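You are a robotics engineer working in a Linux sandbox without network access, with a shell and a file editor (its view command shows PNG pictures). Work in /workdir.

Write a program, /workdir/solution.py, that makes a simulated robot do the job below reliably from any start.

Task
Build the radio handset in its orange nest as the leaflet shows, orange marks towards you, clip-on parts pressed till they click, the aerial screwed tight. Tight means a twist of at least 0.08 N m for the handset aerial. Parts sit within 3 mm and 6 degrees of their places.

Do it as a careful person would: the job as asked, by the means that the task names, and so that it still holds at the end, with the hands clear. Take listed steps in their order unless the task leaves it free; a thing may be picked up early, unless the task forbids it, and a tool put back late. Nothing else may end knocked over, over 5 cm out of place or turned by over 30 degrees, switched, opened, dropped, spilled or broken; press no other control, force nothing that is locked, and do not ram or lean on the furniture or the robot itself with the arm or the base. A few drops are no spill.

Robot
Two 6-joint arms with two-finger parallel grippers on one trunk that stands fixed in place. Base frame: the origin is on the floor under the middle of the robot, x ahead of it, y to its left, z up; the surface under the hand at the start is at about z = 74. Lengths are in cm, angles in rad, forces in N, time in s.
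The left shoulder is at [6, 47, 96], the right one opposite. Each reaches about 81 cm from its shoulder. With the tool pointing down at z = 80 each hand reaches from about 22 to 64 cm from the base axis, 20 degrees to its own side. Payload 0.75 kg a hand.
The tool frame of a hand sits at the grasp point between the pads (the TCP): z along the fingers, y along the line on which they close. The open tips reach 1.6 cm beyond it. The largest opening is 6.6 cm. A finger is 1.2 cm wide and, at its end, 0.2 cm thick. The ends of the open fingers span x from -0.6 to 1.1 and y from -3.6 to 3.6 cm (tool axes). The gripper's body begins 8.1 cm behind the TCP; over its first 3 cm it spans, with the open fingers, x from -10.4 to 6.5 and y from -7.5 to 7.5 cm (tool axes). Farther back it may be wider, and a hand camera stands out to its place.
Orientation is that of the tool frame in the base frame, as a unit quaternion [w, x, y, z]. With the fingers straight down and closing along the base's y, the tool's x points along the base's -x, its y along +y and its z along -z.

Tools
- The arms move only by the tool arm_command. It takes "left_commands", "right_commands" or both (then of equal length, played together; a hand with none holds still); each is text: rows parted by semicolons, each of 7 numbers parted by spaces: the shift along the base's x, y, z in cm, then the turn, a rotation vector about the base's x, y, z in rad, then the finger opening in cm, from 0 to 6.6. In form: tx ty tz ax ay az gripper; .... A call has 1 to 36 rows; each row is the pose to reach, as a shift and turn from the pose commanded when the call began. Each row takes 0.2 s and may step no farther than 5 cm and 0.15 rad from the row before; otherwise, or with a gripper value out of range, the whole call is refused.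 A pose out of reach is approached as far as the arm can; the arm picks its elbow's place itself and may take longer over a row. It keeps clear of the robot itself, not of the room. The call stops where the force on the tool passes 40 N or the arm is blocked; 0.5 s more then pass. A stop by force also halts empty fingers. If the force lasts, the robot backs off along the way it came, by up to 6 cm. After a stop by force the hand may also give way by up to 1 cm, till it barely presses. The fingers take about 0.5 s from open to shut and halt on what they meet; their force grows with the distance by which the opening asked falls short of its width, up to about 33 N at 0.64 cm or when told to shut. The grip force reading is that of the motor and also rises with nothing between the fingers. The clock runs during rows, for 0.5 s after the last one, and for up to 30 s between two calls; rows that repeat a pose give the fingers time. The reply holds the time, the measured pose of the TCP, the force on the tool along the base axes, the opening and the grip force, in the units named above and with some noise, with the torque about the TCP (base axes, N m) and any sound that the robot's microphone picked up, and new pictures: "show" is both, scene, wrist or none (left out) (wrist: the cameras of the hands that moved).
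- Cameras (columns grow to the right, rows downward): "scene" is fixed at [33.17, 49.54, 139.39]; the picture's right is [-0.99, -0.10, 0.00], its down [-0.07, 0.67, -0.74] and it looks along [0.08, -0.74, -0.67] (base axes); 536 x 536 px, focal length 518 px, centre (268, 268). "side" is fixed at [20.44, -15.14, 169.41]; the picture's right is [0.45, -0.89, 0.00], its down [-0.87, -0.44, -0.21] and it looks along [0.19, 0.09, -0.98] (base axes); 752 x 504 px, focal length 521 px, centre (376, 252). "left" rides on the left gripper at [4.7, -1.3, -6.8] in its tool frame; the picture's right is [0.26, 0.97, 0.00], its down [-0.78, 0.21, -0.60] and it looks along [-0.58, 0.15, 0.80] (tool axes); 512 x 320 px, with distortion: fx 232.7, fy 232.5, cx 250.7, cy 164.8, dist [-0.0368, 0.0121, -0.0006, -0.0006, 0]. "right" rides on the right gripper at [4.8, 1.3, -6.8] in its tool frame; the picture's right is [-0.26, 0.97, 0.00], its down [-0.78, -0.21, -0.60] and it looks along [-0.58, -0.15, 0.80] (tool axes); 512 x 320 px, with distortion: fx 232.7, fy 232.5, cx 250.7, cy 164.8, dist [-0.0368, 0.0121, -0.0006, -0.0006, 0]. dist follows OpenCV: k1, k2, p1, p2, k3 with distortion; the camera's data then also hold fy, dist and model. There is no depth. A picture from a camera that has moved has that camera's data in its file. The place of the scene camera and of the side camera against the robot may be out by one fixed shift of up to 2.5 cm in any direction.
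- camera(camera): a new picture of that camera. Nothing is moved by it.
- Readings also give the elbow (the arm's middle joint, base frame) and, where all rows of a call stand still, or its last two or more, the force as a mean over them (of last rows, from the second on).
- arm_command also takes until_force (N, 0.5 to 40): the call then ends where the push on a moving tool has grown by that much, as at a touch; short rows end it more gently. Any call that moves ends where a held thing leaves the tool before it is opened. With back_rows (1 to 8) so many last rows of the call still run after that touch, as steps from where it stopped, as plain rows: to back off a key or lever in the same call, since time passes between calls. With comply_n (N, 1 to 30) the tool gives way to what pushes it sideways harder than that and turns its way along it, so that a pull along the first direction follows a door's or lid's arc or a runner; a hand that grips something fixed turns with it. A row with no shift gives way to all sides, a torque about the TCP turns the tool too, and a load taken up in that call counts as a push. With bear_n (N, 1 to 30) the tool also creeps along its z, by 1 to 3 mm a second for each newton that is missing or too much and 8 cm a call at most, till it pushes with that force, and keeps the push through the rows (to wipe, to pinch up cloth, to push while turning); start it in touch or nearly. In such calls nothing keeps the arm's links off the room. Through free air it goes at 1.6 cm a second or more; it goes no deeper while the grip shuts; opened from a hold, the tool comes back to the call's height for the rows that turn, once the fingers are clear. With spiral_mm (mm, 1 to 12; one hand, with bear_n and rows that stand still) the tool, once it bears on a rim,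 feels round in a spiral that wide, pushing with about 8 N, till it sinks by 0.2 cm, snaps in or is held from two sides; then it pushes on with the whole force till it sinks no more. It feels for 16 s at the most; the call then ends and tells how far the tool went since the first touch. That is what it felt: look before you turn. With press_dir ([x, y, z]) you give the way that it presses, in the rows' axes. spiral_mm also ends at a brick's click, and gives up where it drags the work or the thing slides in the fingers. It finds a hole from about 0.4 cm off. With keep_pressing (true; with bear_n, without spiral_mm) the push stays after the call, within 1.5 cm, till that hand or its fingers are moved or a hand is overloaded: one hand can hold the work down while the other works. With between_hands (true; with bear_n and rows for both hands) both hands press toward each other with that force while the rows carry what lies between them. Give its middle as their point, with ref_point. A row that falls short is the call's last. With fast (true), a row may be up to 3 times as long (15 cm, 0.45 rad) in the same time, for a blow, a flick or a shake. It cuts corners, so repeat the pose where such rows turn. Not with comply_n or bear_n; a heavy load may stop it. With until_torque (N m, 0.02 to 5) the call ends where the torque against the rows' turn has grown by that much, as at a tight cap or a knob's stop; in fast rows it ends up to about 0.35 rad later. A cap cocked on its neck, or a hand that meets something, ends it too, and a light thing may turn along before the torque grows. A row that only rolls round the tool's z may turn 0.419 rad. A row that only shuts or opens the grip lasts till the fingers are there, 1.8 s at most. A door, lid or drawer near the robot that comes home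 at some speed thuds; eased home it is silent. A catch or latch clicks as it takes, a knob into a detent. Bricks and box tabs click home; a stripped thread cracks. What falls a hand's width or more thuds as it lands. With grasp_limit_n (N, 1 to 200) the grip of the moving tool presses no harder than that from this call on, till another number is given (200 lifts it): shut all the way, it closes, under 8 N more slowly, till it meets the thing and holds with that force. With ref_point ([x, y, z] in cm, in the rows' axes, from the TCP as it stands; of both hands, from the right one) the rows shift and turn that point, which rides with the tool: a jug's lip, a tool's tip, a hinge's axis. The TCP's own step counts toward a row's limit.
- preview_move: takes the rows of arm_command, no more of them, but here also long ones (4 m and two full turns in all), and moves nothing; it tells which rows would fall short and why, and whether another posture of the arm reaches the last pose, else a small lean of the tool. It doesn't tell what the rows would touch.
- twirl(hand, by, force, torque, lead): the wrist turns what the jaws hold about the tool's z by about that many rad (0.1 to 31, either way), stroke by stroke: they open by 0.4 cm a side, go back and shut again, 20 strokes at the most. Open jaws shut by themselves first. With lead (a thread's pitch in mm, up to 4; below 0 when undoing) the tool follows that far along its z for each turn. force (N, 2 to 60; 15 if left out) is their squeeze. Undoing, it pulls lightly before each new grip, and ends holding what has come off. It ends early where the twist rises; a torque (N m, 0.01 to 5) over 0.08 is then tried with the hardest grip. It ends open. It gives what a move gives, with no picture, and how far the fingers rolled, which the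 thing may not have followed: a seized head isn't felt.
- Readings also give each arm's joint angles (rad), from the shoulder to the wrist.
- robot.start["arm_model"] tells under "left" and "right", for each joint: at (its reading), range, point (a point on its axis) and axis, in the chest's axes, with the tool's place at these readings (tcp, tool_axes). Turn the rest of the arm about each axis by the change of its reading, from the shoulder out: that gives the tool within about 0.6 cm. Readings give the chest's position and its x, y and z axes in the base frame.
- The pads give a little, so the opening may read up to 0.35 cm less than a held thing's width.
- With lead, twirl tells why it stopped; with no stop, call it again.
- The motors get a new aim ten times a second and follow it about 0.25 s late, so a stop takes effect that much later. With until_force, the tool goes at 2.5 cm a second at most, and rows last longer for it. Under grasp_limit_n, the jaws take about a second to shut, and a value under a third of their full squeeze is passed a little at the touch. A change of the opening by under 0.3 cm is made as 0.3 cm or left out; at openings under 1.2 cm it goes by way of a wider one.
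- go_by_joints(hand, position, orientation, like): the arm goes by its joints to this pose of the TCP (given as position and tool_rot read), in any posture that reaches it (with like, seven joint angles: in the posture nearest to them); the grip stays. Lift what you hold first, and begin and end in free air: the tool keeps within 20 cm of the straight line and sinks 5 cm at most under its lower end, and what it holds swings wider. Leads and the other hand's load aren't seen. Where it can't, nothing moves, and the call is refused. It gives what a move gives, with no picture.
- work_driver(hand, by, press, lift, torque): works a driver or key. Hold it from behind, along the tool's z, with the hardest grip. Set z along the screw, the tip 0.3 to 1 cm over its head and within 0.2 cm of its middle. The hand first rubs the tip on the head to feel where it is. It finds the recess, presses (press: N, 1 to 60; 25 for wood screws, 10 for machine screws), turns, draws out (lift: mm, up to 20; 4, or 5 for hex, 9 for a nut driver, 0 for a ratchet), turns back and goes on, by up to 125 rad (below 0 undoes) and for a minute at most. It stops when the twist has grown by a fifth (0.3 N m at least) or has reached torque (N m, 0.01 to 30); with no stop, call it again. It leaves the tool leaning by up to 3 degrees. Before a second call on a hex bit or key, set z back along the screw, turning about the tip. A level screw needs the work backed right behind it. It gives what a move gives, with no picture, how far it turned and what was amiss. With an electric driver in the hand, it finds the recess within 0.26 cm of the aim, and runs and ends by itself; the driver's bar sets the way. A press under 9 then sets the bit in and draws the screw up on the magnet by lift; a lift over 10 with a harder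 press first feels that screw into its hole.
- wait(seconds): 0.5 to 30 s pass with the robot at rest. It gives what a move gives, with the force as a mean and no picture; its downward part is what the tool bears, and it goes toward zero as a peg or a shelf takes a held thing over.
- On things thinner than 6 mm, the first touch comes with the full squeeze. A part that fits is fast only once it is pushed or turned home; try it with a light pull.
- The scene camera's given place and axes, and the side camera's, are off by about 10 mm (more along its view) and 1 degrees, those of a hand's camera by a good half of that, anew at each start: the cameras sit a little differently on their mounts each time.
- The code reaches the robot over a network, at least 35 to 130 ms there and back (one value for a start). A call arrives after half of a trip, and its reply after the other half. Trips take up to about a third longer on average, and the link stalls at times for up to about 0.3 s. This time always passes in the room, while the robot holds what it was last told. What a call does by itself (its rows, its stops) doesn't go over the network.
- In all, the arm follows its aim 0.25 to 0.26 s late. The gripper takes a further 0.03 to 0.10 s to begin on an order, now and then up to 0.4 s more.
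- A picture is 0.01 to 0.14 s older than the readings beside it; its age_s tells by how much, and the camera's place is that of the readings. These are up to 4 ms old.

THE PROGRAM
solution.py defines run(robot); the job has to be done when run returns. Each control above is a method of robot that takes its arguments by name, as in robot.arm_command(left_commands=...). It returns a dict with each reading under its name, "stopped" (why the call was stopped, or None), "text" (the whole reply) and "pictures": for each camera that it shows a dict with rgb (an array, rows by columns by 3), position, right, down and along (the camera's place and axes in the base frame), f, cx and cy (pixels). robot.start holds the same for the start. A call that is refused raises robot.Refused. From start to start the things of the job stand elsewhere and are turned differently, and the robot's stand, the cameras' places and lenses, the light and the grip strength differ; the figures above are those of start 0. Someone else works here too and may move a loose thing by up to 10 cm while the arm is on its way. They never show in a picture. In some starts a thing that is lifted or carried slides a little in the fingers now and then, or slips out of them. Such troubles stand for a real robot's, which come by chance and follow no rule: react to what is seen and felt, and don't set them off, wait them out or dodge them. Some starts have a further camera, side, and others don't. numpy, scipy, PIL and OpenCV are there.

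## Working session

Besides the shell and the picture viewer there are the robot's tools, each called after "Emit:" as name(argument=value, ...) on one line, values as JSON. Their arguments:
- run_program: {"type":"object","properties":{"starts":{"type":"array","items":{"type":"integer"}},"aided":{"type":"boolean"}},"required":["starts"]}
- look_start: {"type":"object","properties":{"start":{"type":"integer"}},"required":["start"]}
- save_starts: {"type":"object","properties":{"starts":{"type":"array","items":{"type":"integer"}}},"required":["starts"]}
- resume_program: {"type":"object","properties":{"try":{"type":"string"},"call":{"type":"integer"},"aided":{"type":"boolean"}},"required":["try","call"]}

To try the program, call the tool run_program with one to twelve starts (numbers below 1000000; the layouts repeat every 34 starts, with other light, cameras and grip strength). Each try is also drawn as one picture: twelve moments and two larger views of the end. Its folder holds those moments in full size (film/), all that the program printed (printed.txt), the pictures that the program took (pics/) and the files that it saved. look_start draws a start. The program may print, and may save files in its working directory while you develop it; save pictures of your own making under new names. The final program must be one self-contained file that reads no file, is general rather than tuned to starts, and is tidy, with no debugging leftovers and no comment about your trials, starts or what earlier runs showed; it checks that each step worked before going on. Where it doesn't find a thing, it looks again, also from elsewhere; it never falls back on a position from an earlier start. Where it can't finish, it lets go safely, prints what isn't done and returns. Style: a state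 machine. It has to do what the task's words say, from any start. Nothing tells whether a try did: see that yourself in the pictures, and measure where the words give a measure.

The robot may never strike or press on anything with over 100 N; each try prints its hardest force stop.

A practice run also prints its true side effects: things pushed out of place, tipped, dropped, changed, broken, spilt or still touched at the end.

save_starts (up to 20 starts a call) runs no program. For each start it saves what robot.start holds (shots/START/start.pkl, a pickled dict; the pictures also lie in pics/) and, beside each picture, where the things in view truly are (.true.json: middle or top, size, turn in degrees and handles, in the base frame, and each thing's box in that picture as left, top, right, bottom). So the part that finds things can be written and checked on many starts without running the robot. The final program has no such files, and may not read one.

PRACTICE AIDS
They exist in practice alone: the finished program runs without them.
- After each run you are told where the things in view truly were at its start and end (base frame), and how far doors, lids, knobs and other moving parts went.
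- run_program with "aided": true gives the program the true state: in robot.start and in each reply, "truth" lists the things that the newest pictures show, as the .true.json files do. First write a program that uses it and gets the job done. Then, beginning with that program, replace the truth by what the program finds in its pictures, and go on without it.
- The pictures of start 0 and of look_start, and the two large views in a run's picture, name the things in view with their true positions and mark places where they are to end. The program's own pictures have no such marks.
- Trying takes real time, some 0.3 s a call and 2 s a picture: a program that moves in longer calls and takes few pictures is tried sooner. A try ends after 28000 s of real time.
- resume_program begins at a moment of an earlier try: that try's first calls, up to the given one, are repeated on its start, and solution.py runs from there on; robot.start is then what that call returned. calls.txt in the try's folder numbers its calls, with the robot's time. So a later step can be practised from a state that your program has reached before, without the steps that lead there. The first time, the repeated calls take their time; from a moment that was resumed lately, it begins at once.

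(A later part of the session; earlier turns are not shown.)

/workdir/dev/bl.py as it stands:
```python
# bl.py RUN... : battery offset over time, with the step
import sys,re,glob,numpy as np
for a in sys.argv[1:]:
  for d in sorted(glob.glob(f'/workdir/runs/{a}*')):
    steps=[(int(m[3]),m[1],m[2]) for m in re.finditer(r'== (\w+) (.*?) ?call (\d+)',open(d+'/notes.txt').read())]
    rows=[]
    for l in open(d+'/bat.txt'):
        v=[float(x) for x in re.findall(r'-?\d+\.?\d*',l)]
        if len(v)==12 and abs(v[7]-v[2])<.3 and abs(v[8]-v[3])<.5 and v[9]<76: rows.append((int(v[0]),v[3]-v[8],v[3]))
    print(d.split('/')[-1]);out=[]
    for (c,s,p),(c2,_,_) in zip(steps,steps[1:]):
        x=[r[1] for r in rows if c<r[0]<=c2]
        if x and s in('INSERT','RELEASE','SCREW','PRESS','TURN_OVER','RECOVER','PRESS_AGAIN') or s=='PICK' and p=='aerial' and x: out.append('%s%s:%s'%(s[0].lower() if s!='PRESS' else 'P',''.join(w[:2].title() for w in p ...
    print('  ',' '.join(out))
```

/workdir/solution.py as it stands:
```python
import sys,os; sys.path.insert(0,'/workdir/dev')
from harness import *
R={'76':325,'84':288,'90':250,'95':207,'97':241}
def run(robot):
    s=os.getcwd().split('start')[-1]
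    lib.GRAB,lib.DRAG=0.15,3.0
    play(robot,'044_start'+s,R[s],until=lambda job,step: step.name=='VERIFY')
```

Emit:
resume_program(try="044_start90", call=250, aided=true)

```text
start 90: the program ran to its end; ended at 948 s after 64 calls; force stops 0; side effects: none; picture: runs/045_start90/film.png
truly, at the start (base frame, cm): handset case middle [35.2, 12.1, 74.8], turned -87.0 degrees; nine-volt battery middle [43.0, 6.6, 74.8], turned -122.0 degrees; circuit board middle [50.9, 27.8, 74.8], turned -48.0 degrees; radio crystal middle [43.8, -2.5, 74.4], turned -48.0 degrees; green power button middle [48.3, -3.6, 74.6], turned 50.0 degrees; blue stick unit middle [64.0, -16.7, 75.3], turned -77.0 degrees; yellow stick unit middle [46.1, -12.7, 75.3], turned -67.0 degrees; handset cover middle [62.8, 3.3, 76.0], turned 68.0 degrees; handset aerial middle [52.6, -13.5, 78.5], turned -57.0 degrees; red lamp lens middle [42.0, 24.8, 74.7], turned 52.0 degrees; blue thumb cap middle [62.0, 22.3, 74.7], turned -105.0 degrees; yellow thumb cap middle [57.6, -11.8, 74.7], turned -19.0 degrees; new white gear middle [45.2, 45.5, 75.1], turned -90.0 degrees
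truly, at the end (base frame, cm): handset case middle [51.7, 7.0, 75.4], turned -90.0 degrees; nine-volt battery middle [51.7, 6.8, 75.8], turned -91.0 degrees; circuit board middle [51.7, 7.0, 76.6], turned -90.0 degrees; radio crystal middle [52.8, 7.0, 77.7], turned 91.0 degrees; green power button middle [50.4, 5.9, 78.3], turned 48.0 degrees; blue stick unit middle [51.7, 11.2, 78.6], turned 90.0 degrees; yellow stick unit middle [51.7, 2.8, 78.6], turned -180.0 degrees; handset cover middle [51.7, 7.0, 77.8], turned -91.0 degrees; handset aerial middle [53.2, 7.0, 83.5], turned 38.0 degrees; red lamp lens middle [42.0, 24.8, 74.7], turned 52.0 degrees; blue thumb cap middle [62.0, 22.3, 74.7], turned -105.0 degrees; yellow thumb cap middle [57.6, -11.8, 74.7], turned -19.0 degrees; handset leaflet middle [83.5, 10.0, 87.3], turned -78.0 degrees; green cell middle [48.5, -56.2, 76.1], turned -50.0 degrees; green cell middle [54.7, -56.2, 76.1], turned 30.0 degrees; green cell middle [54.7, -62.0, 76.1], turned -10.0 degrees
```

```bash
cd /workdir; python3 dev/bl.py 045; grep -E "stroke|back|>>" runs/045*/notes.txt | cut -c1-70 | paste - - ; tr -d '(),' < runs/045*/bat.txt | awk '{printf "%s/%s ",$5,$10}'
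```

```text
045_start90
   sAe:4443333333333333332232232233333333333322332322322322232222222 rAe:222
   stroke 0.59 0.6 [ 0.05  0.16 -0.02  0.09] [0. 0. 0. 0.]  	   back [0.08 0.   0.38]
   stroke 1.4 2.0 [ 0.02  0.03 -0.24  0.08] [0. 0. 0. 0.]  	   back [ 0.03 -0.11  0.27]
   stroke 1.4 3.4 [0.13 0.05 0.27 0.11] [ 0.09 -0.04  0.4   0.03]  bal	   back [ 0.18  0.07 -0.38]
   stroke 0.69 4.1 [ 0.02  0.16 -0.18  0.1 ] [-0.01  0.07 -0.04  0.02]	   back [-0.04 -0.27  0.43]
   stroke 1.4 5.5 [0.14 0.11 0.42 0.11] [0.1  0.01 0.56 0.03]  balked	   back [ 0.02 -0.1  -0.37]
   stroke 0.69 6.2 [ 0.02  0.15 -0.37  0.14] [-0.02  0.06 -0.23  0.06]	   back [-0.   -0.21  0.39]
   stroke 1.4 7.6 [0.06 0.05 0.17 0.09] [ 0.02 -0.05  0.3   0.01]  bal	   back [-0.06 -0.13 -0.37]
   stroke 0.7 8.3 [ 0.01  0.12 -0.36  0.13] [-0.03  0.03 -0.23  0.05] 	   back [ 0.01 -0.26  0.3 ]
   stroke 1.4 9.7 [0.06 0.03 0.3  0.13] [ 0.02 -0.06  0.44  0.05]  bal	   back [-0.08  0.02 -0.37]
   stroke 0.7 10.4 [ 0.1  -0.11  0.24  0.11] [ 0.06 -0.2   0.37  0.03]	   back [-0.02 -0.09 -0.39]
   stroke 0.7 11.1 [ 0.03 -0.01 -0.35  0.11] [-0.01 -0.1  -0.21  0.03]	   back [-0.06 -0.25  0.48]
   stroke 1.39 12.5 [0.11 0.06 0.08 0.12] [ 0.07 -0.03  0.21  0.04]  	   back [ 0.17 -0.17  0.23]
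   stroke 1.4 13.9 [ 0.09 -0.14  0.05  0.11] [ 0.04 -0.2   0.08  0.02]	   back [ 0.07 -0.2   0.17]
   stroke 1.4 15.3 [ 0.1  -0.04  0.13  0.08] [ 0.02 -0.08  0.11 -0.02]	   back [ 0.02 -0.18  0.09]
   stroke 1.39 16.7 [ 0.08 -0.02  0.07  0.09] [-0.01 -0.04  0.01  0.  	   back [ 0.02 -0.3   0.1 ]
   stroke 1.4 18.1 [0.13 0.04 0.12 0.14] [0.03 0.05 0.06 0.05]  	   back [ 0.04  0.03 -0.39]
   stroke 0.69 18.8 [ 0.09 -0.    0.03  0.19] [-0.01  0.01 -0.05  0.08	   back [ 0.08  0.04 -0.38]
   stroke 0.69 19.5 [ 0.05  0.28 -0.16  0.27] [-0.05  0.3  -0.23  0.16	   back [-0.1  -0.19 -0.28]
   stroke 0.69 20.1 [ 0.05  0.33 -0.33  0.25] [-0.05  0.34 -0.41  0.14	
7.1/6.7 7.1/6.7 7.1/6.7 7.0/6.7 7.1/6.8 7.0/6.7 6.9/6.6 7.1/6.8 6.9/6.6 6.9/6.6 6.9/6.6 7.1/6.8 6.9/6.6 6.9/6.6 7.1/6.8 6.9/6.6 7.0/6.7 7.1/6.8 6.9/6.7 6.9/6.7 7.1/6.8 6.9/6.7 6.9/6.7 7.1/6.8 6.9/6.7 6.9/6.7 7.1/6.8 7.0/6.7 7.0/6.7 7.0/6.7 7.1/6.8 7.1/6.8 7.0/6.7 7.1/6.8 7.1/6.8 7.1/6.8 7.0/6.7 7.1/6.8 6.9/6.7 6.9/6.7 7.1/6.8 7.0/6.7 6.9/6.7 7.1/6.8 6.9/6.7 6.9/6.7 7.1/6.8 6.9/6.7 6.9/6.7 7.1/6.8 6.9/6.7 6.9/6.7 6.9/6.7 7.1/6.8 6.9/6.7 6.9/6.7 6.9/6.7 7.0/6.8 7.0/6.8 6.9/6.7 7.0/6.8 7.0/6.8 7.0/6.8 7.0/6.8 
```

```bash
cd /workdir; ls; wc -l src/*.py; cat build.sh; ls runs | tail -20
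```

```text
build.sh
dev
pics
runs
shots
solution.py
src
start0
tmp
    16 src/00_head.py
   223 src/10_geom.py
   233 src/20_parts.py
   261 src/30_vision.py
    71 src/35_hand.py
   155 src/40_arm.py
   101 src/45_belief.py
   216 src/50_plan.py
   185 src/55_motion.py
   165 src/60_scene.py
   182 src/65_find.py
   186 src/68_look.py
   377 src/70_work.py
    73 src/75_order.py
   211 src/80_build.py
  2655 total
#!/bin/bash
# usage: build.sh [final|dev] ; always writes dev/lib.py and tmp/final.py (notes stripped)
cd /workdir
python3 - "$@" <<'P'
import glob,sys,re
txt='\n\n\n'.join(open(f).read().strip('\n') for f in sorted(glob.glob('src/*.py')))+'\n'
open('dev/lib.py','w').write(txt)
fin=txt.replace("def note(*words):\n    print(*words)\n\n\n","")
fin=re.sub(r'(?m)^ *(if not part.known: )?note\(.*\)\n','',fin)
fin=re.sub(r'(?m)^.*# DEV\n','',fin)
assert 'note(' not in fin
compile(fin,'final','exec');open('tmp/final.py','w').write(fin)
if sys.argv[1:]==['final']: open('solution.py','w').write(fin)
if sys.argv[1:]==['dev']: open('solution.py','w').write("import sys; sys.path.insert(0,'/workdir/dev')\nfrom harness import *\ndef run(robot): play(robot)\n")
P
038_start44
038_start57
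039_start36
039_start40
039_start53
039_start78
040_start112
040_start71
040_start72
040_start87
041_start72
042_start72
043_start71
044_start76
044_start84
044_start88
044_start90
044_start95
044_start97
045_start90
```

```bash
cd /workdir; cat src/00_head.py src/10_geom.py src/20_parts.py
```

```text
"""Builds the radio handset in its nest. Lengths are in cm, angles in rad, forces in N."""

from collections import Counter
from contextlib import suppress
from dataclasses import dataclass, field
from enum import Enum, auto
from functools import cache, cached_property
from itertools import cycle, product

import cv2
import numpy as np
from scipy.spatial import ConvexHull
from scipy.spatial.transform import Rotation

PAINTS = ['plain', 'dark', 'light', 'orange', 'yellow', 'green', 'blue', 'red', 'screw']
PIXEL_ORIGIN = 0.5
# ---------------------------------------------------------------- geometry

X, Y, Z = np.eye(3)


def turn(vector):
    """Rotation matrix of a rotation vector."""
    return cv2.Rodrigues(np.asarray(vector, float))[0]


def rotvec(matrix):
    return Rotation.from_matrix(matrix).as_rotvec()


def frame(rotation=np.eye(3), place=(0, 0, 0)):
    out = np.zeros(np.shape(rotation)[:-2] + (4, 4))
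    out[..., :3, :3], out[..., :3, 3], out[..., 3, 3] = rotation, place, 1
    return out


def shift(x=0.0, y=0.0, z=0.0):
    return frame(place=(x, y, z))


def inverse(pose):
    back = pose[:3, :3].T
    return frame(back, -back @ pose[:3, 3])


def apply(pose, points):
    return np.asarray(points, float) @ pose[:3, :3].T + pose[:3, 3]


def placed(poses, points):
    """The points at each of the poses."""
    return points @ np.swapaxes(poses[:, :3, :3], 1, 2) + poses[:, None, :3, 3]


def raised(pose, height):
    return shift(z=height) @ pose


def squared_up(matrix):
    u, _, v = np.linalg.svd(matrix)
    return u @ v


def unit(vector):
    return vector / (np.linalg.norm(vector, axis=-1, keepdims=True) + 1e-12)


def nudge(pose, step):
    """The pose after a turn and a shift, both in its own axes."""
    return pose @ frame(turn(step[:3]), step[3:])


def gap(pose, other):
    """The step that nudges pose to other."""
    between = inverse(pose) @ other
    return np.r_[rotvec(between[:3, :3]), between[:3, 3]]


def carried(local):
    """How a thing at this pose on a carrier is nudged as the carrier is."""
    back = local[:3, :3].T
    return np.block([[back, np.zeros((3, 3))], [back @ np.cross(np.eye(3), local[:3, 3]).T, back]])


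def angle_between(a, b):
    return float(np.arccos(np.clip(unit(a) @ unit(b), -1, 1)))


def aligning(a, b):
    """The least rotation that takes direction a to direction b."""
    return turn(unit(np.cross(a, b)) * angle_between(a, b))


def spun(pose, angle, about):
    """The pose after a turn about the upright line through a point."""
    rotation = turn(angle * Z)
    return frame(rotation, about - rotation @ about) @ pose


def heading(pose):
    return float(np.arctan2(pose[1, 0], pose[0, 0]))


def wrapped(angle):
    return (angle + np.pi) % (2 * np.pi) - np.pi


class Shape:
    """A rigid thing as convex solids, which hide, and as points on edges, which are matched."""

    SPACING = 0.16

    def __init__(self):
        self.solids, self.corners, self.rows, self.dots = [], [], [], []

    def edge(self, a, b, one, other, paint, crease=1.0):
        """An edge between faces with the normals one and other; crease 0 shows only as an outline."""
        a, b = np.asarray(a, float), np.asarray(b, float)
        count = max(1, int(round(np.linalg.norm(b - a) / self.SPACING)))
        for k in (np.arange(count) + 0.5) / count:
            self.rows.append(np.r_[a + k * (b - a), unit(b - a), one, other, crease, PAINTS.index(paint)])

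    def solid(self, corners):
        corners = np.asarray(corners, float)
        self.corners.append(corners)
        self.solids.append(np.unique(ConvexHull(corners).equations.round(6), axis=0))
        return self

    def box(self, xs, ys, zs, paint, crease=1.0, hollow=False):
        """A solid box, or the edges of a hollow that is open at the top."""
        spans = np.array([sorted(xs), sorted(ys), sorted(zs)], float)
        faces = np.array([(1, -1), (1, -1), (1, 1)] if hollow else [(-1, 1)] * 3)
        if not hollow:
            self.solid(list(product(*spans)))
        for along, i, j in product(range(3), (0, 1), (0, 1)) if paint else ():
            first, second = (along + 1) % 3, (along + 2) % 3
            a, b, one, other = np.zeros((4, 3))
            a[along], b[along] = spans[along]
            a[first] = b[first] = spans[first, i]
            a[second] = b[second] = spans[second, j]
            one[first], other[second] = faces[first, i], faces[second, j]
            self.edge(a, b, one, other, paint, crease)
        return self

    def outline(self, xs, ys, zs, paint):
        """The edges of a box that hides nothing."""
        self.box(xs, ys, zs, paint)
        del self.solids[-1], self.corners[-1]
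        return self

    def lathe(self, x, y, profile, paint, crease=1.0):
        """A convex turned solid about an upright axis; the profile lists (radius, height) from below."""
        profile = np.array(profile, float)
        sides = 32 if profile[:, 0].max() > 0.45 else 16
        around = np.arange(sides + 1) * 2 * np.pi / sides
        spoke = np.c_[np.cos(around), np.sin(around), 0 * around]
        middle = unit(spoke[:-1] + spoke[1:])
        base = np.array([x, y, 0.0])
        self.solid([base + r * s + z * Z for r, z in profile for s in spoke[:-1:sides // 16]])
        slopes = [(0, -1), *unit(np.diff(profile, axis=0)[:, ::-1] * [1, -1]), (0, 1)]
        for k, (r, z) in enumerate(profile):
            below, above = slopes[k], slopes[k + 1]
            for s in range(sides):
                normal = above[0] * middle[s] + above[1] * Z
                self.rows.append(np.r_[base + r * middle[s] + z * Z, np.cross(Z, middle[s]),
                                       below[0] * middle[s] + below[1] * Z, normal, crease, PAINTS.index(paint)])
                if k + 1 < len(profile):
                    self.edge(base + r * spoke[s] + z * Z, base + profile[k + 1, 0] * spoke[s] + profile[k + 1, 1] * Z,
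                              above[0] * middle[s - 1] + above[1] * Z, normal, paint, 0.0)
        return self

    def patch(self, outline, normal, paint, facing=0.15):
        """A flat mark or the mouth of a hole, which shows while it faces the eye at least so much."""
        outline = np.asarray(outline, float)
        for a, b in zip(outline, np.roll(outline, -1, axis=0)):
            outward = unit(np.cross(b - a, normal))
            self.edge(a, b, normal, outward * np.sign(outward @ (a - outline.mean(axis=0))), paint, -facing)
        return self

    def disc(self, x, y, z, radius, paint, normal=Z):
        around = np.linspace(0, 2 * np.pi, max(12, int(32 * radius)), endpoint=False)
        radius /= np.cos(np.pi / len(around))
        return self.patch(np.c_[x + radius * np.cos(around), y + radius * np.sin(around), z + 0 * around], normal, paint)

    def dot(self, paint, normal, *points):
        """Places on the surface that have this paint."""
        self.dots += [np.r_[point, normal, PAINTS.index(paint)] for point in points]
        return self

    def rim(self, x, y, half_x, half_y, thickness, zs, paint, crease=1.0):
        """Four walls round an opening of these half sizes."""
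        for k in (-1, 1):
            self.box((x + k * half_x, x + k * (half_x + thickness)),
                     (y - half_y - thickness, y + half_y + thickness), zs, paint, crease)
            self.box((x - half_x, x + half_x), (y + k * half_y, y + k * (half_y + thickness)), zs, paint, crease)
        return self

    def add(self, other, pose=np.eye(4)):
        rows = np.array(other.rows).reshape(-1, 14)
        rows[:, :12] = (rows[:, :12].reshape(-1, 3) @ pose[:3, :3].T).reshape(-1, 12)
        rows[:, :3] += pose[:3, 3]
        self.rows = [*self.rows, *rows]
        self.corners += [apply(pose, c) for c in other.corners]
        self.solids += [planes @ inverse(pose) for planes in other.solids]
        return self

    @cached_property
    def table(self):
        return np.array(self.rows).reshape(-1, 14)

    @cached_property
    def hull(self):
        corners = np.vstack(self.corners)
        return corners[ConvexHull(corners).vertices]

    @cached_property
    def centre(self):
        return (self.hull.min(axis=0) + self.hull.max(axis=0)) / 2

    def holds(self, points, grow=0.0):
        """Which of the points lie inside the solids, grown by so much."""
        inside = np.zeros(points.shape[:-1], bool)
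        for corners, planes in zip(self.corners, self.solids):
            near = ((points > corners.min(axis=0) - grow) & (points < corners.max(axis=0) + grow)).all(axis=-1)
            inside[near] |= (points[near] @ planes[:, :3].T + planes[:, 3] < grow).all(axis=1)
        return inside

    def hides(self, eye, points, grow=-0.012):
        """Which of the points the solids, grown by so much, hide from the eye."""
        if not self.solids:
            return np.zeros(len(points), bool)
        planes = np.vstack(self.solids).astype(np.float32)
        starts = np.cumsum([0] + [len(s) for s in self.solids[:-1]])
        height = (planes[:, :3] @ eye + planes[:, 3] - grow).astype(np.float32)[:, None]
        rate = planes[:, :3] @ (points - eye).T.astype(np.float32)
        crossing = -height / np.where(np.abs(rate) < 1e-9, np.float32(1e-9), rate)
        enter = np.maximum.reduceat(np.where(rate <= -1e-9, crossing, np.float32(0)), starts)
        leave = np.minimum.reduceat(np.where(rate > -1e-9, crossing, np.float32(1)), starts)
        return (enter < leave).any(axis=0)
# ---------------------------------------------------------------- the kit
# A part's own axes: x to the user's right, -y towards the user, z up from its underside.

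NEST_TOP, CASE_FLOOR, CASE_TOP, BOARD_TOP, COVER_TOP, SHAFT_TOP = 0.5, 0.32, 1.1, 1.18, 3.18, 2.6
STICK_X, STUD, LENS_PIN, BUTTON_PIN, SOCKET = 4.2, (0, 1.5), (-1.3, -1.4), (1.1, -1.3), (0, 1.1)
UPRIGHT, ON_SIDE, ON_EDGE, UPSIDE_DOWN = np.eye(3), turn(np.pi / 2 * X), turn(np.pi / 2 * Y), turn(np.pi * X)
ROUND, THREAD = 24, 6 * np.pi
FULL_SQUEEZE = 200.0


def nest_shape():
    shape = Shape().box((-9.15, 9.15), (-4.35, 4.35), (0, NEST_TOP), 'orange')
    fence = (NEST_TOP, NEST_TOP + 0.27)
    for i in (-1, 1):
        shape.box((i * 7.05, i * 7.44), (-3.35, 3.35), fence, 'plain', 0.6)
        for j in (-1, 1):
            shape.box((i * 4.56, i * 7.05), (j * 2.95, j * 3.35), fence, 'plain', 0.6)
            shape.disc(i * 8.51, j * 3.7, NEST_TOP, 0.28, 'screw')
    return shape.dot('orange', Z, *product((-8, 0, 8), (-2, 2), [NEST_TOP]))


def marked(shape, half, low, high):
    outline = [(-half, -2.91, low), (half, -2.91, low), (half, -2.91, high), (-half, -2.91, high)]
    return shape.patch(outline, -Y, 'orange').dot('orange', -Y, *product((-1, 0, 1), [-2.91], [(low + high) / 2]))


def case_shape():
    floor, top = CASE_FLOOR, CASE_TOP
    shape = Shape().outline((-7, 7), (-2.9, 2.9), (0, top), 'dark').box((-4.72, 4.72), (-2.9, 2.9), (0, floor), None)
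    shape.box((-4.72, 4.72), (-2.63, 2.63), (floor, top), 'plain', hollow=True)
    shape.rim(0, 0, 2.45, 1.34, 0.22, (floor, floor + 0.27), 'plain', 0.6)
    for k in (-1, 1):
        shape.box((k * 4.72, k * 7), (-2.9, 2.9), (0, top), None).box((-4.72, 4.72), (k * 2.63, k * 2.9), (floor, top), None)
        shape.box((k * 6.5, k * 6.66), (-2.56, 2.56), (top, top + 0.34), 'plain')
        shape.lathe(k * 5.62, 1.1, [(0.29, top), (0.29, top + 0.33)], 'light')
        shape.dot('light', Z, (k * 5.62, 1.1, top + 0.33)).dot('dark', Z, (k * 5.62, -1.1, top), (k * 3.7, 0, floor))
    return marked(shape.dot('dark', Y, *product((-1, 0, 1), [2.9], [0.7])), 2.02, 0.38, 1.06)


def battery_shape():
    shape = Shape().box((-2.34, 2.06), (-1.25, 1.25), (0.07, 1.66), 'orange', 0.5)
    terminals = Shape().lathe(-0.85, 0.62, [(0.35, 2.03), (0.35, 2.4)], 'plain').lathe(-0.85, -0.62, [(0.27, 2.03), (0.27, 2.4)], 'plain')
    shape.add(terminals, frame(ON_EDGE)).dot('orange', Z, *product((-2, 1.7), (-0.9, 0.9), [1.67]))
    return shape.dot('orange', -X, *product([-2.4], (-0.62, 0.62), [0.85])).dot('orange', -Z, (0, 0, 0.03)).dot(
        'orange', Y, (0, 1.27, 0.85)).dot('orange', -Y, (0, -1.27, 0.85))


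def board_shape():
    top = BOARD_TOP
    shape = Shape().box((-6.4, 6.4), (-2.3, 2.3), (top - 0.16, top), 'green')
    for k, paint in ((-1, 'blue'), (1, 'yellow')):
        shape.rim(k * STICK_X, 0, 1.365, 1.365, 0.195, (top, top + 0.29), paint)
        shape.box((k * 4.84, k * 6.4), (-2.25, 2.25), (0, top - 0.16), 'plain')
        shape.dot(paint, Z, *product((k * STICK_X - 1.45, k * STICK_X + 1.45), (-1.45, 1.45), [top + 0.27]))
    shape.rim(*SOCKET, 0.675, 0.42, 0.22, (top, top + 0.33), 'dark')
    shape.lathe(*BUTTON_PIN, [(0.3, top), (0.3, top + 0.28)], 'dark')
    return shape.dot('green', Z, *product((-STICK_X, -1.8, 1.8, STICK_X), (-0.5, 0.5), [top]))


def crystal_shape():
    """A mirror-like can with rounded edges: only the flats that face the eye stand out, the broad ones soonest."""
    shape, outer, flat = Shape().box((-0.63, 0.63), (-0.38, 0.38), (0.02, 1.38), None), (0.65, 0.4, 0.7), (0.57, 0.32, 0.595)
    for axis, side in product(range(3), (-1, 1)):
        normal, u, v = side * np.eye(3)[axis], *(np.eye(3)[k] * flat[k] for k in (axis - 1, axis - 2))
        shape.patch(0.7 * Z + outer[axis] * normal + [u + v, u - v, -u - v, v - u], normal, 'plain', 0.2 if axis == 1 else 0.4)
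    return shape


def stick_shape(paint):
    shape = Shape().box((-1.29, 1.29), (-1.29, 1.29), (0, 1.26), paint, 0.6).lathe(0, 0, [(0.93, 1.26), (0.5, 1.94)], 'dark', 0.5)
    shape.lathe(0, 0, [(0.46, 1.94), (0.46, SHAFT_TOP)], 'plain', 0.5).lathe(0, 0, [(0.3, SHAFT_TOP), (0.3, 3.06)], 'plain', 0.5)
    for out in (X, Y, -X, -Y):
        shape.dot(paint, out, 1.3 * out + 0.6 * Z).dot('dark', unit(out + 0.5 * Z), 0.73 * out + 1.6 * Z)
    return shape.dot(paint, -Z, (0, 0, 0))


def cover_shape():
    top = COVER_TOP
    shape = Shape().box((-7, 7), (-2.9, 2.9), (0, top), 'plain')
    for x, y, radius in ((-STICK_X, 0, 1.075), (STICK_X, 0, 1.075), (*BUTTON_PIN, 0.7)):
        shape.disc(x, y, top, radius, 'dark').dot('dark', Z, (x, y, top))
    shape.lathe(*LENS_PIN, [(0.29, top), (0.29, top + 0.3)], 'dark').lathe(*STUD, [(0.2, top), (0.2, top + 0.8)], 'plain')
    shape.dot('light', Z, (-1.1, 1.3, top), (1.3, 1.4, top), (-6.2, 0, top), (6.2, 0, top))
    return marked(shape, 1.78, 0.04, 0.66)


def knob_shape(profile, paint, bore):
    radius, height = profile[0][0], profile[-1][1]
    shape = Shape().lathe(0, 0, profile, paint, 0).disc(0, 0, 0, bore, 'dark', -Z)
    for out in (X, Y, -X, -Y):
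        shape.dot(paint, out, radius * out + 0.4 * height * Z)
        shape.dot(paint, Z, 0.1 * out + height * Z)
    return shape


def aerial_shape():
    shape = Shape().lathe(0, 0, [(0.97, 0), (0.97, 1.92), (0.28, 2.62)], 'dark', 0)
    shape.lathe(0, 0, [(0.28, 2.62), (0.28, 8.14)], 'dark', 0).lathe(0, 0, [(0.39, 8.14), (0.39, 8.85)], 'dark', 0)
    for out in (X, Y, -X, -Y):
        shape.dot('dark', out, 0.95 * out + Z, 0.28 * out + 5 * Z, 0.37 * out + 8.5 * Z)
    return shape.dot('dark', Z, 8.95 * Z)


@dataclass
class Hold:
    """Two opposite faces to pinch: the axis that joins them, the box between them, and points to pinch at.

    A hold that is not firm only serves to shift the part; one with yaws may be turned so about the upright through it.
    """
    axis: int
    spans: tuple
    points: list
    cost: float = 0.0
    squeeze: float = FULL_SQUEEZE
    firm: bool = True
    yaws: tuple = (0.0,)


class Body:
    """A rigid thing that looks alike in so many turns, with its pose on its carrier: the floor (None), the nest or a hand."""

    def __init__(self, name, shape, symmetry, rests):
        self.name, self.shape, self.symmetry, self.rests = name, shape, symmetry, rests
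        self.carrier = self.local = None
        self.fitted = False
        self.faint = self.ends_alike = name == 'crystal'
        self.clear_share = 0.7 if self.faint else 0.58

    @property
    def known(self):
        return self.local is not None

    @property
    def pose(self):
        return self.local if self.carrier is None else self.carrier.pose @ self.local

    @property
    def middle(self):
        return apply(self.pose, self.shape.centre)

    def correct(self, step):
        if self.known:
            self.local = nudge(self.local, step)

    def about_middle(self, rotation):
        return frame(rotation, self.shape.centre - rotation @ self.shape.centre)

    def turns(self, count=None):
        """The changes of pose that make no difference, as far as is known."""
        turns = [frame(turn(angle * Z)) for angle in np.linspace(0, 2 * np.pi, count or self.symmetry, endpoint=False)]
        return np.array(turns + [self.about_middle(UPSIDE_DOWN) @ pose for pose in turns if self.ends_alike])

    def looks(self):
        """The changes of pose that a camera cannot tell."""
        if self.name == 'crystal':
            return np.array([self.about_middle(turn(k * np.pi / 2 * Y) @ side) for k in range(4) for side in (UPRIGHT, UPSIDE_DOWN)])
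        return self.turns(360 if self.symmetry == ROUND else None)

    def nearest(self, pose, like, by_looks=False):
        """Of the poses that are the same as this one, that which is turned least from like."""
        poses = pose @ (self.looks() if by_looks or self.symmetry == ROUND else self.turns())
        return poses[np.einsum('nij,ij->n', poses[:, :3, :3], like[:3, :3]).argmax()]

    def alike(self, pose, other):
        step = gap(self.nearest(pose, other, by_looks=True), other)
        return np.linalg.norm(step[:3]) < 0.2 and np.linalg.norm(step[3:]) < 0.8

    def resting(self, rotation, place):
        """The pose with this rotation in which the thing stands on a point."""
        offset = rotation @ self.shape.centre
        offset[2] = (self.shape.hull @ rotation[2]).min()
        return frame(rotation, place - offset)


class Part(Body):
    """A part of the kit. It meets its host from entry above its seat on; its joint is loose, a clip or a thread.

    A part with slack can slide so far from its seat along its own x.
    """

    def __init__(self, name, shape, host, seat, entry, symmetry, rests, holds, joint='clip', slack=0.0):
        super().__init__(name, shape, symmetry, rests)
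        self.host, self.seat, self.entry, self.holds, self.joint, self.slack = host, seat, entry, holds, joint, slack
        self.last_seen, self.turned, self.mishaps = None, 0.0, []
        self.sure = self.doubted = self.caught = False


def kit():
    """The parts in the leaflet's order."""
    ledge = NEST_TOP + CASE_TOP
    deck, roof = ledge + BOARD_TOP, ledge + COVER_TOP
    tumbling = (UPRIGHT, ON_SIDE, UPSIDE_DOWN)

    def along(xs, z):
        return [(x, 0, z) for x in xs]

    def round_hold(radius, low, high, x=0.0, y=0.0, **more):
        return Hold(1, ((x - 0.25, x + 0.25), (y - radius, y + radius), (low, high)),
                    [(x, y, z) for z in np.linspace(low, high, int((high - low) / 0.35) + 2)[1:-1]], **more)

    def stick(paint, x):
        return Part(f'{paint} stick', stick_shape(paint), 'board', shift(x, 0, deck), 0.4, 4, (ON_SIDE, UPRIGHT),
                    [Hold(1, ((-1.3, 1.3), (-1.3, 1.3), (0, 1.25)), along((0,), 0.6) + along((-0.5, 0, 0.5), 0.9)),
                     Hold(2, ((-0.3, 0.3), (-0.3, 0.3), (0, 3.06)), along((0,), 1.5), 4.0, firm=False)])

    def cap(paint, x):
        return Part(f'{paint} cap', knob_shape([(0.88, 0), (0.88, 1.13), (0.76, 1.36)], paint, 0.35), f'{paint} stick',
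                    shift(x, 0, deck + SHAFT_TOP), 0.55, ROUND, tumbling, [round_hold(0.9, 0, 1.2)])

    return [
        Part('case', case_shape(), 'nest', shift(0, 0, NEST_TOP), 0.3, 1, (UPRIGHT,),
             [Hold(1, ((-7, 7), (-2.9, 2.9), (0, CASE_TOP)), along((-3, -1.5, 0, 1.5, 3), 0.6))], 'loose'),
        Part('battery', battery_shape(), 'case', shift(-0.05, 0, NEST_TOP + CASE_FLOOR + 0.05), 0.3, 1, (UPRIGHT, ON_SIDE),
             [Hold(1, ((-2.4, 2.0), (-1.3, 1.3), (0.1, 1.6)), along((-1, 0, 1), 0.9)),
              Hold(0, ((-2.4, 2.4), (-1.0, 1.0), (0.5, 1.2)), along((0,), 0.85), 3.0, firm=False),
              Hold(2, ((-2.4, 2.0), (-1.2, 1.2), (0, 1.7)), along((0,), 0.85), 1.0)], 'loose', 0.4),
        Part('board', board_shape(), 'case', shift(0, 0, ledge), 0.4, 1, (UPRIGHT,),
             [Hold(1, ((-6.4, 6.4), (-2.3, 2.3), (0.85, 1.4)), along((-3, -1.5, 0, 1.5, 3), 1.13))]),
        Part('crystal', crystal_shape(), 'board', shift(*SOCKET, deck), 0.4, 2, (ON_SIDE, UPRIGHT),
             [Hold(0, ((-0.65, 0.65), (-0.4, 0.4), (0, 1.4)), along((0,), 0.7) + along((0,), 1.0)),
              Hold(1, ((-0.65, 0.65), (-0.4, 0.4), (0, 1.4)), along((0,), 0.7) + along((0,), 1.0)),
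              Hold(2, ((-0.65, 0.65), (-0.4, 0.4), (0, 1.4)), along((0,), 0.7))]),
        Part('button', knob_shape([(0.585, 0), (0.585, 2.26), (0.43, 2.48)], 'green', 0.38), 'board', shift(*BUTTON_PIN, deck),
             0.4, ROUND, (ON_SIDE, UPRIGHT, UPSIDE_DOWN), [round_hold(0.6, 0, 2.2)]),
        stick('blue', -STICK_X), stick('yellow', STICK_X),
        Part('cover', cover_shape(), 'board', shift(0, 0, ledge), 0.4, 1, (UPRIGHT,),
             [Hold(1, ((-7, 7), (-2.9, 2.9), (0, COVER_TOP)), along((-5, -3, -1.5, 0, 1.5, 3, 5), 2.0), squeeze=11.0),
              round_hold(0.2, COVER_TOP, COVER_TOP + 0.8, *STUD, cost=5.0, firm=False, yaws=np.radians(range(0, 180, 30)))]),
        Part('aerial', aerial_shape(), 'cover', shift(*STUD, roof), 0.8, ROUND, (UPRIGHT, ON_SIDE),
             [round_hold(0.95, 0, 1.95), round_hold(0.28, 3.2, 5.0, cost=3.0, firm=False)], 'thread'),
        Part('lens', knob_shape([(0.585, 0), (0.585, 0.85), (0.48, 1.13), (0.2, 1.33)], 'red', 0.35), 'cover', shift(*LENS_PIN, roof),
             0.4, ROUND, tumbling, [round_hold(0.6, 0, 1.0)]),
        cap('blue', -STICK_X), cap('yellow', STICK_X)]
```

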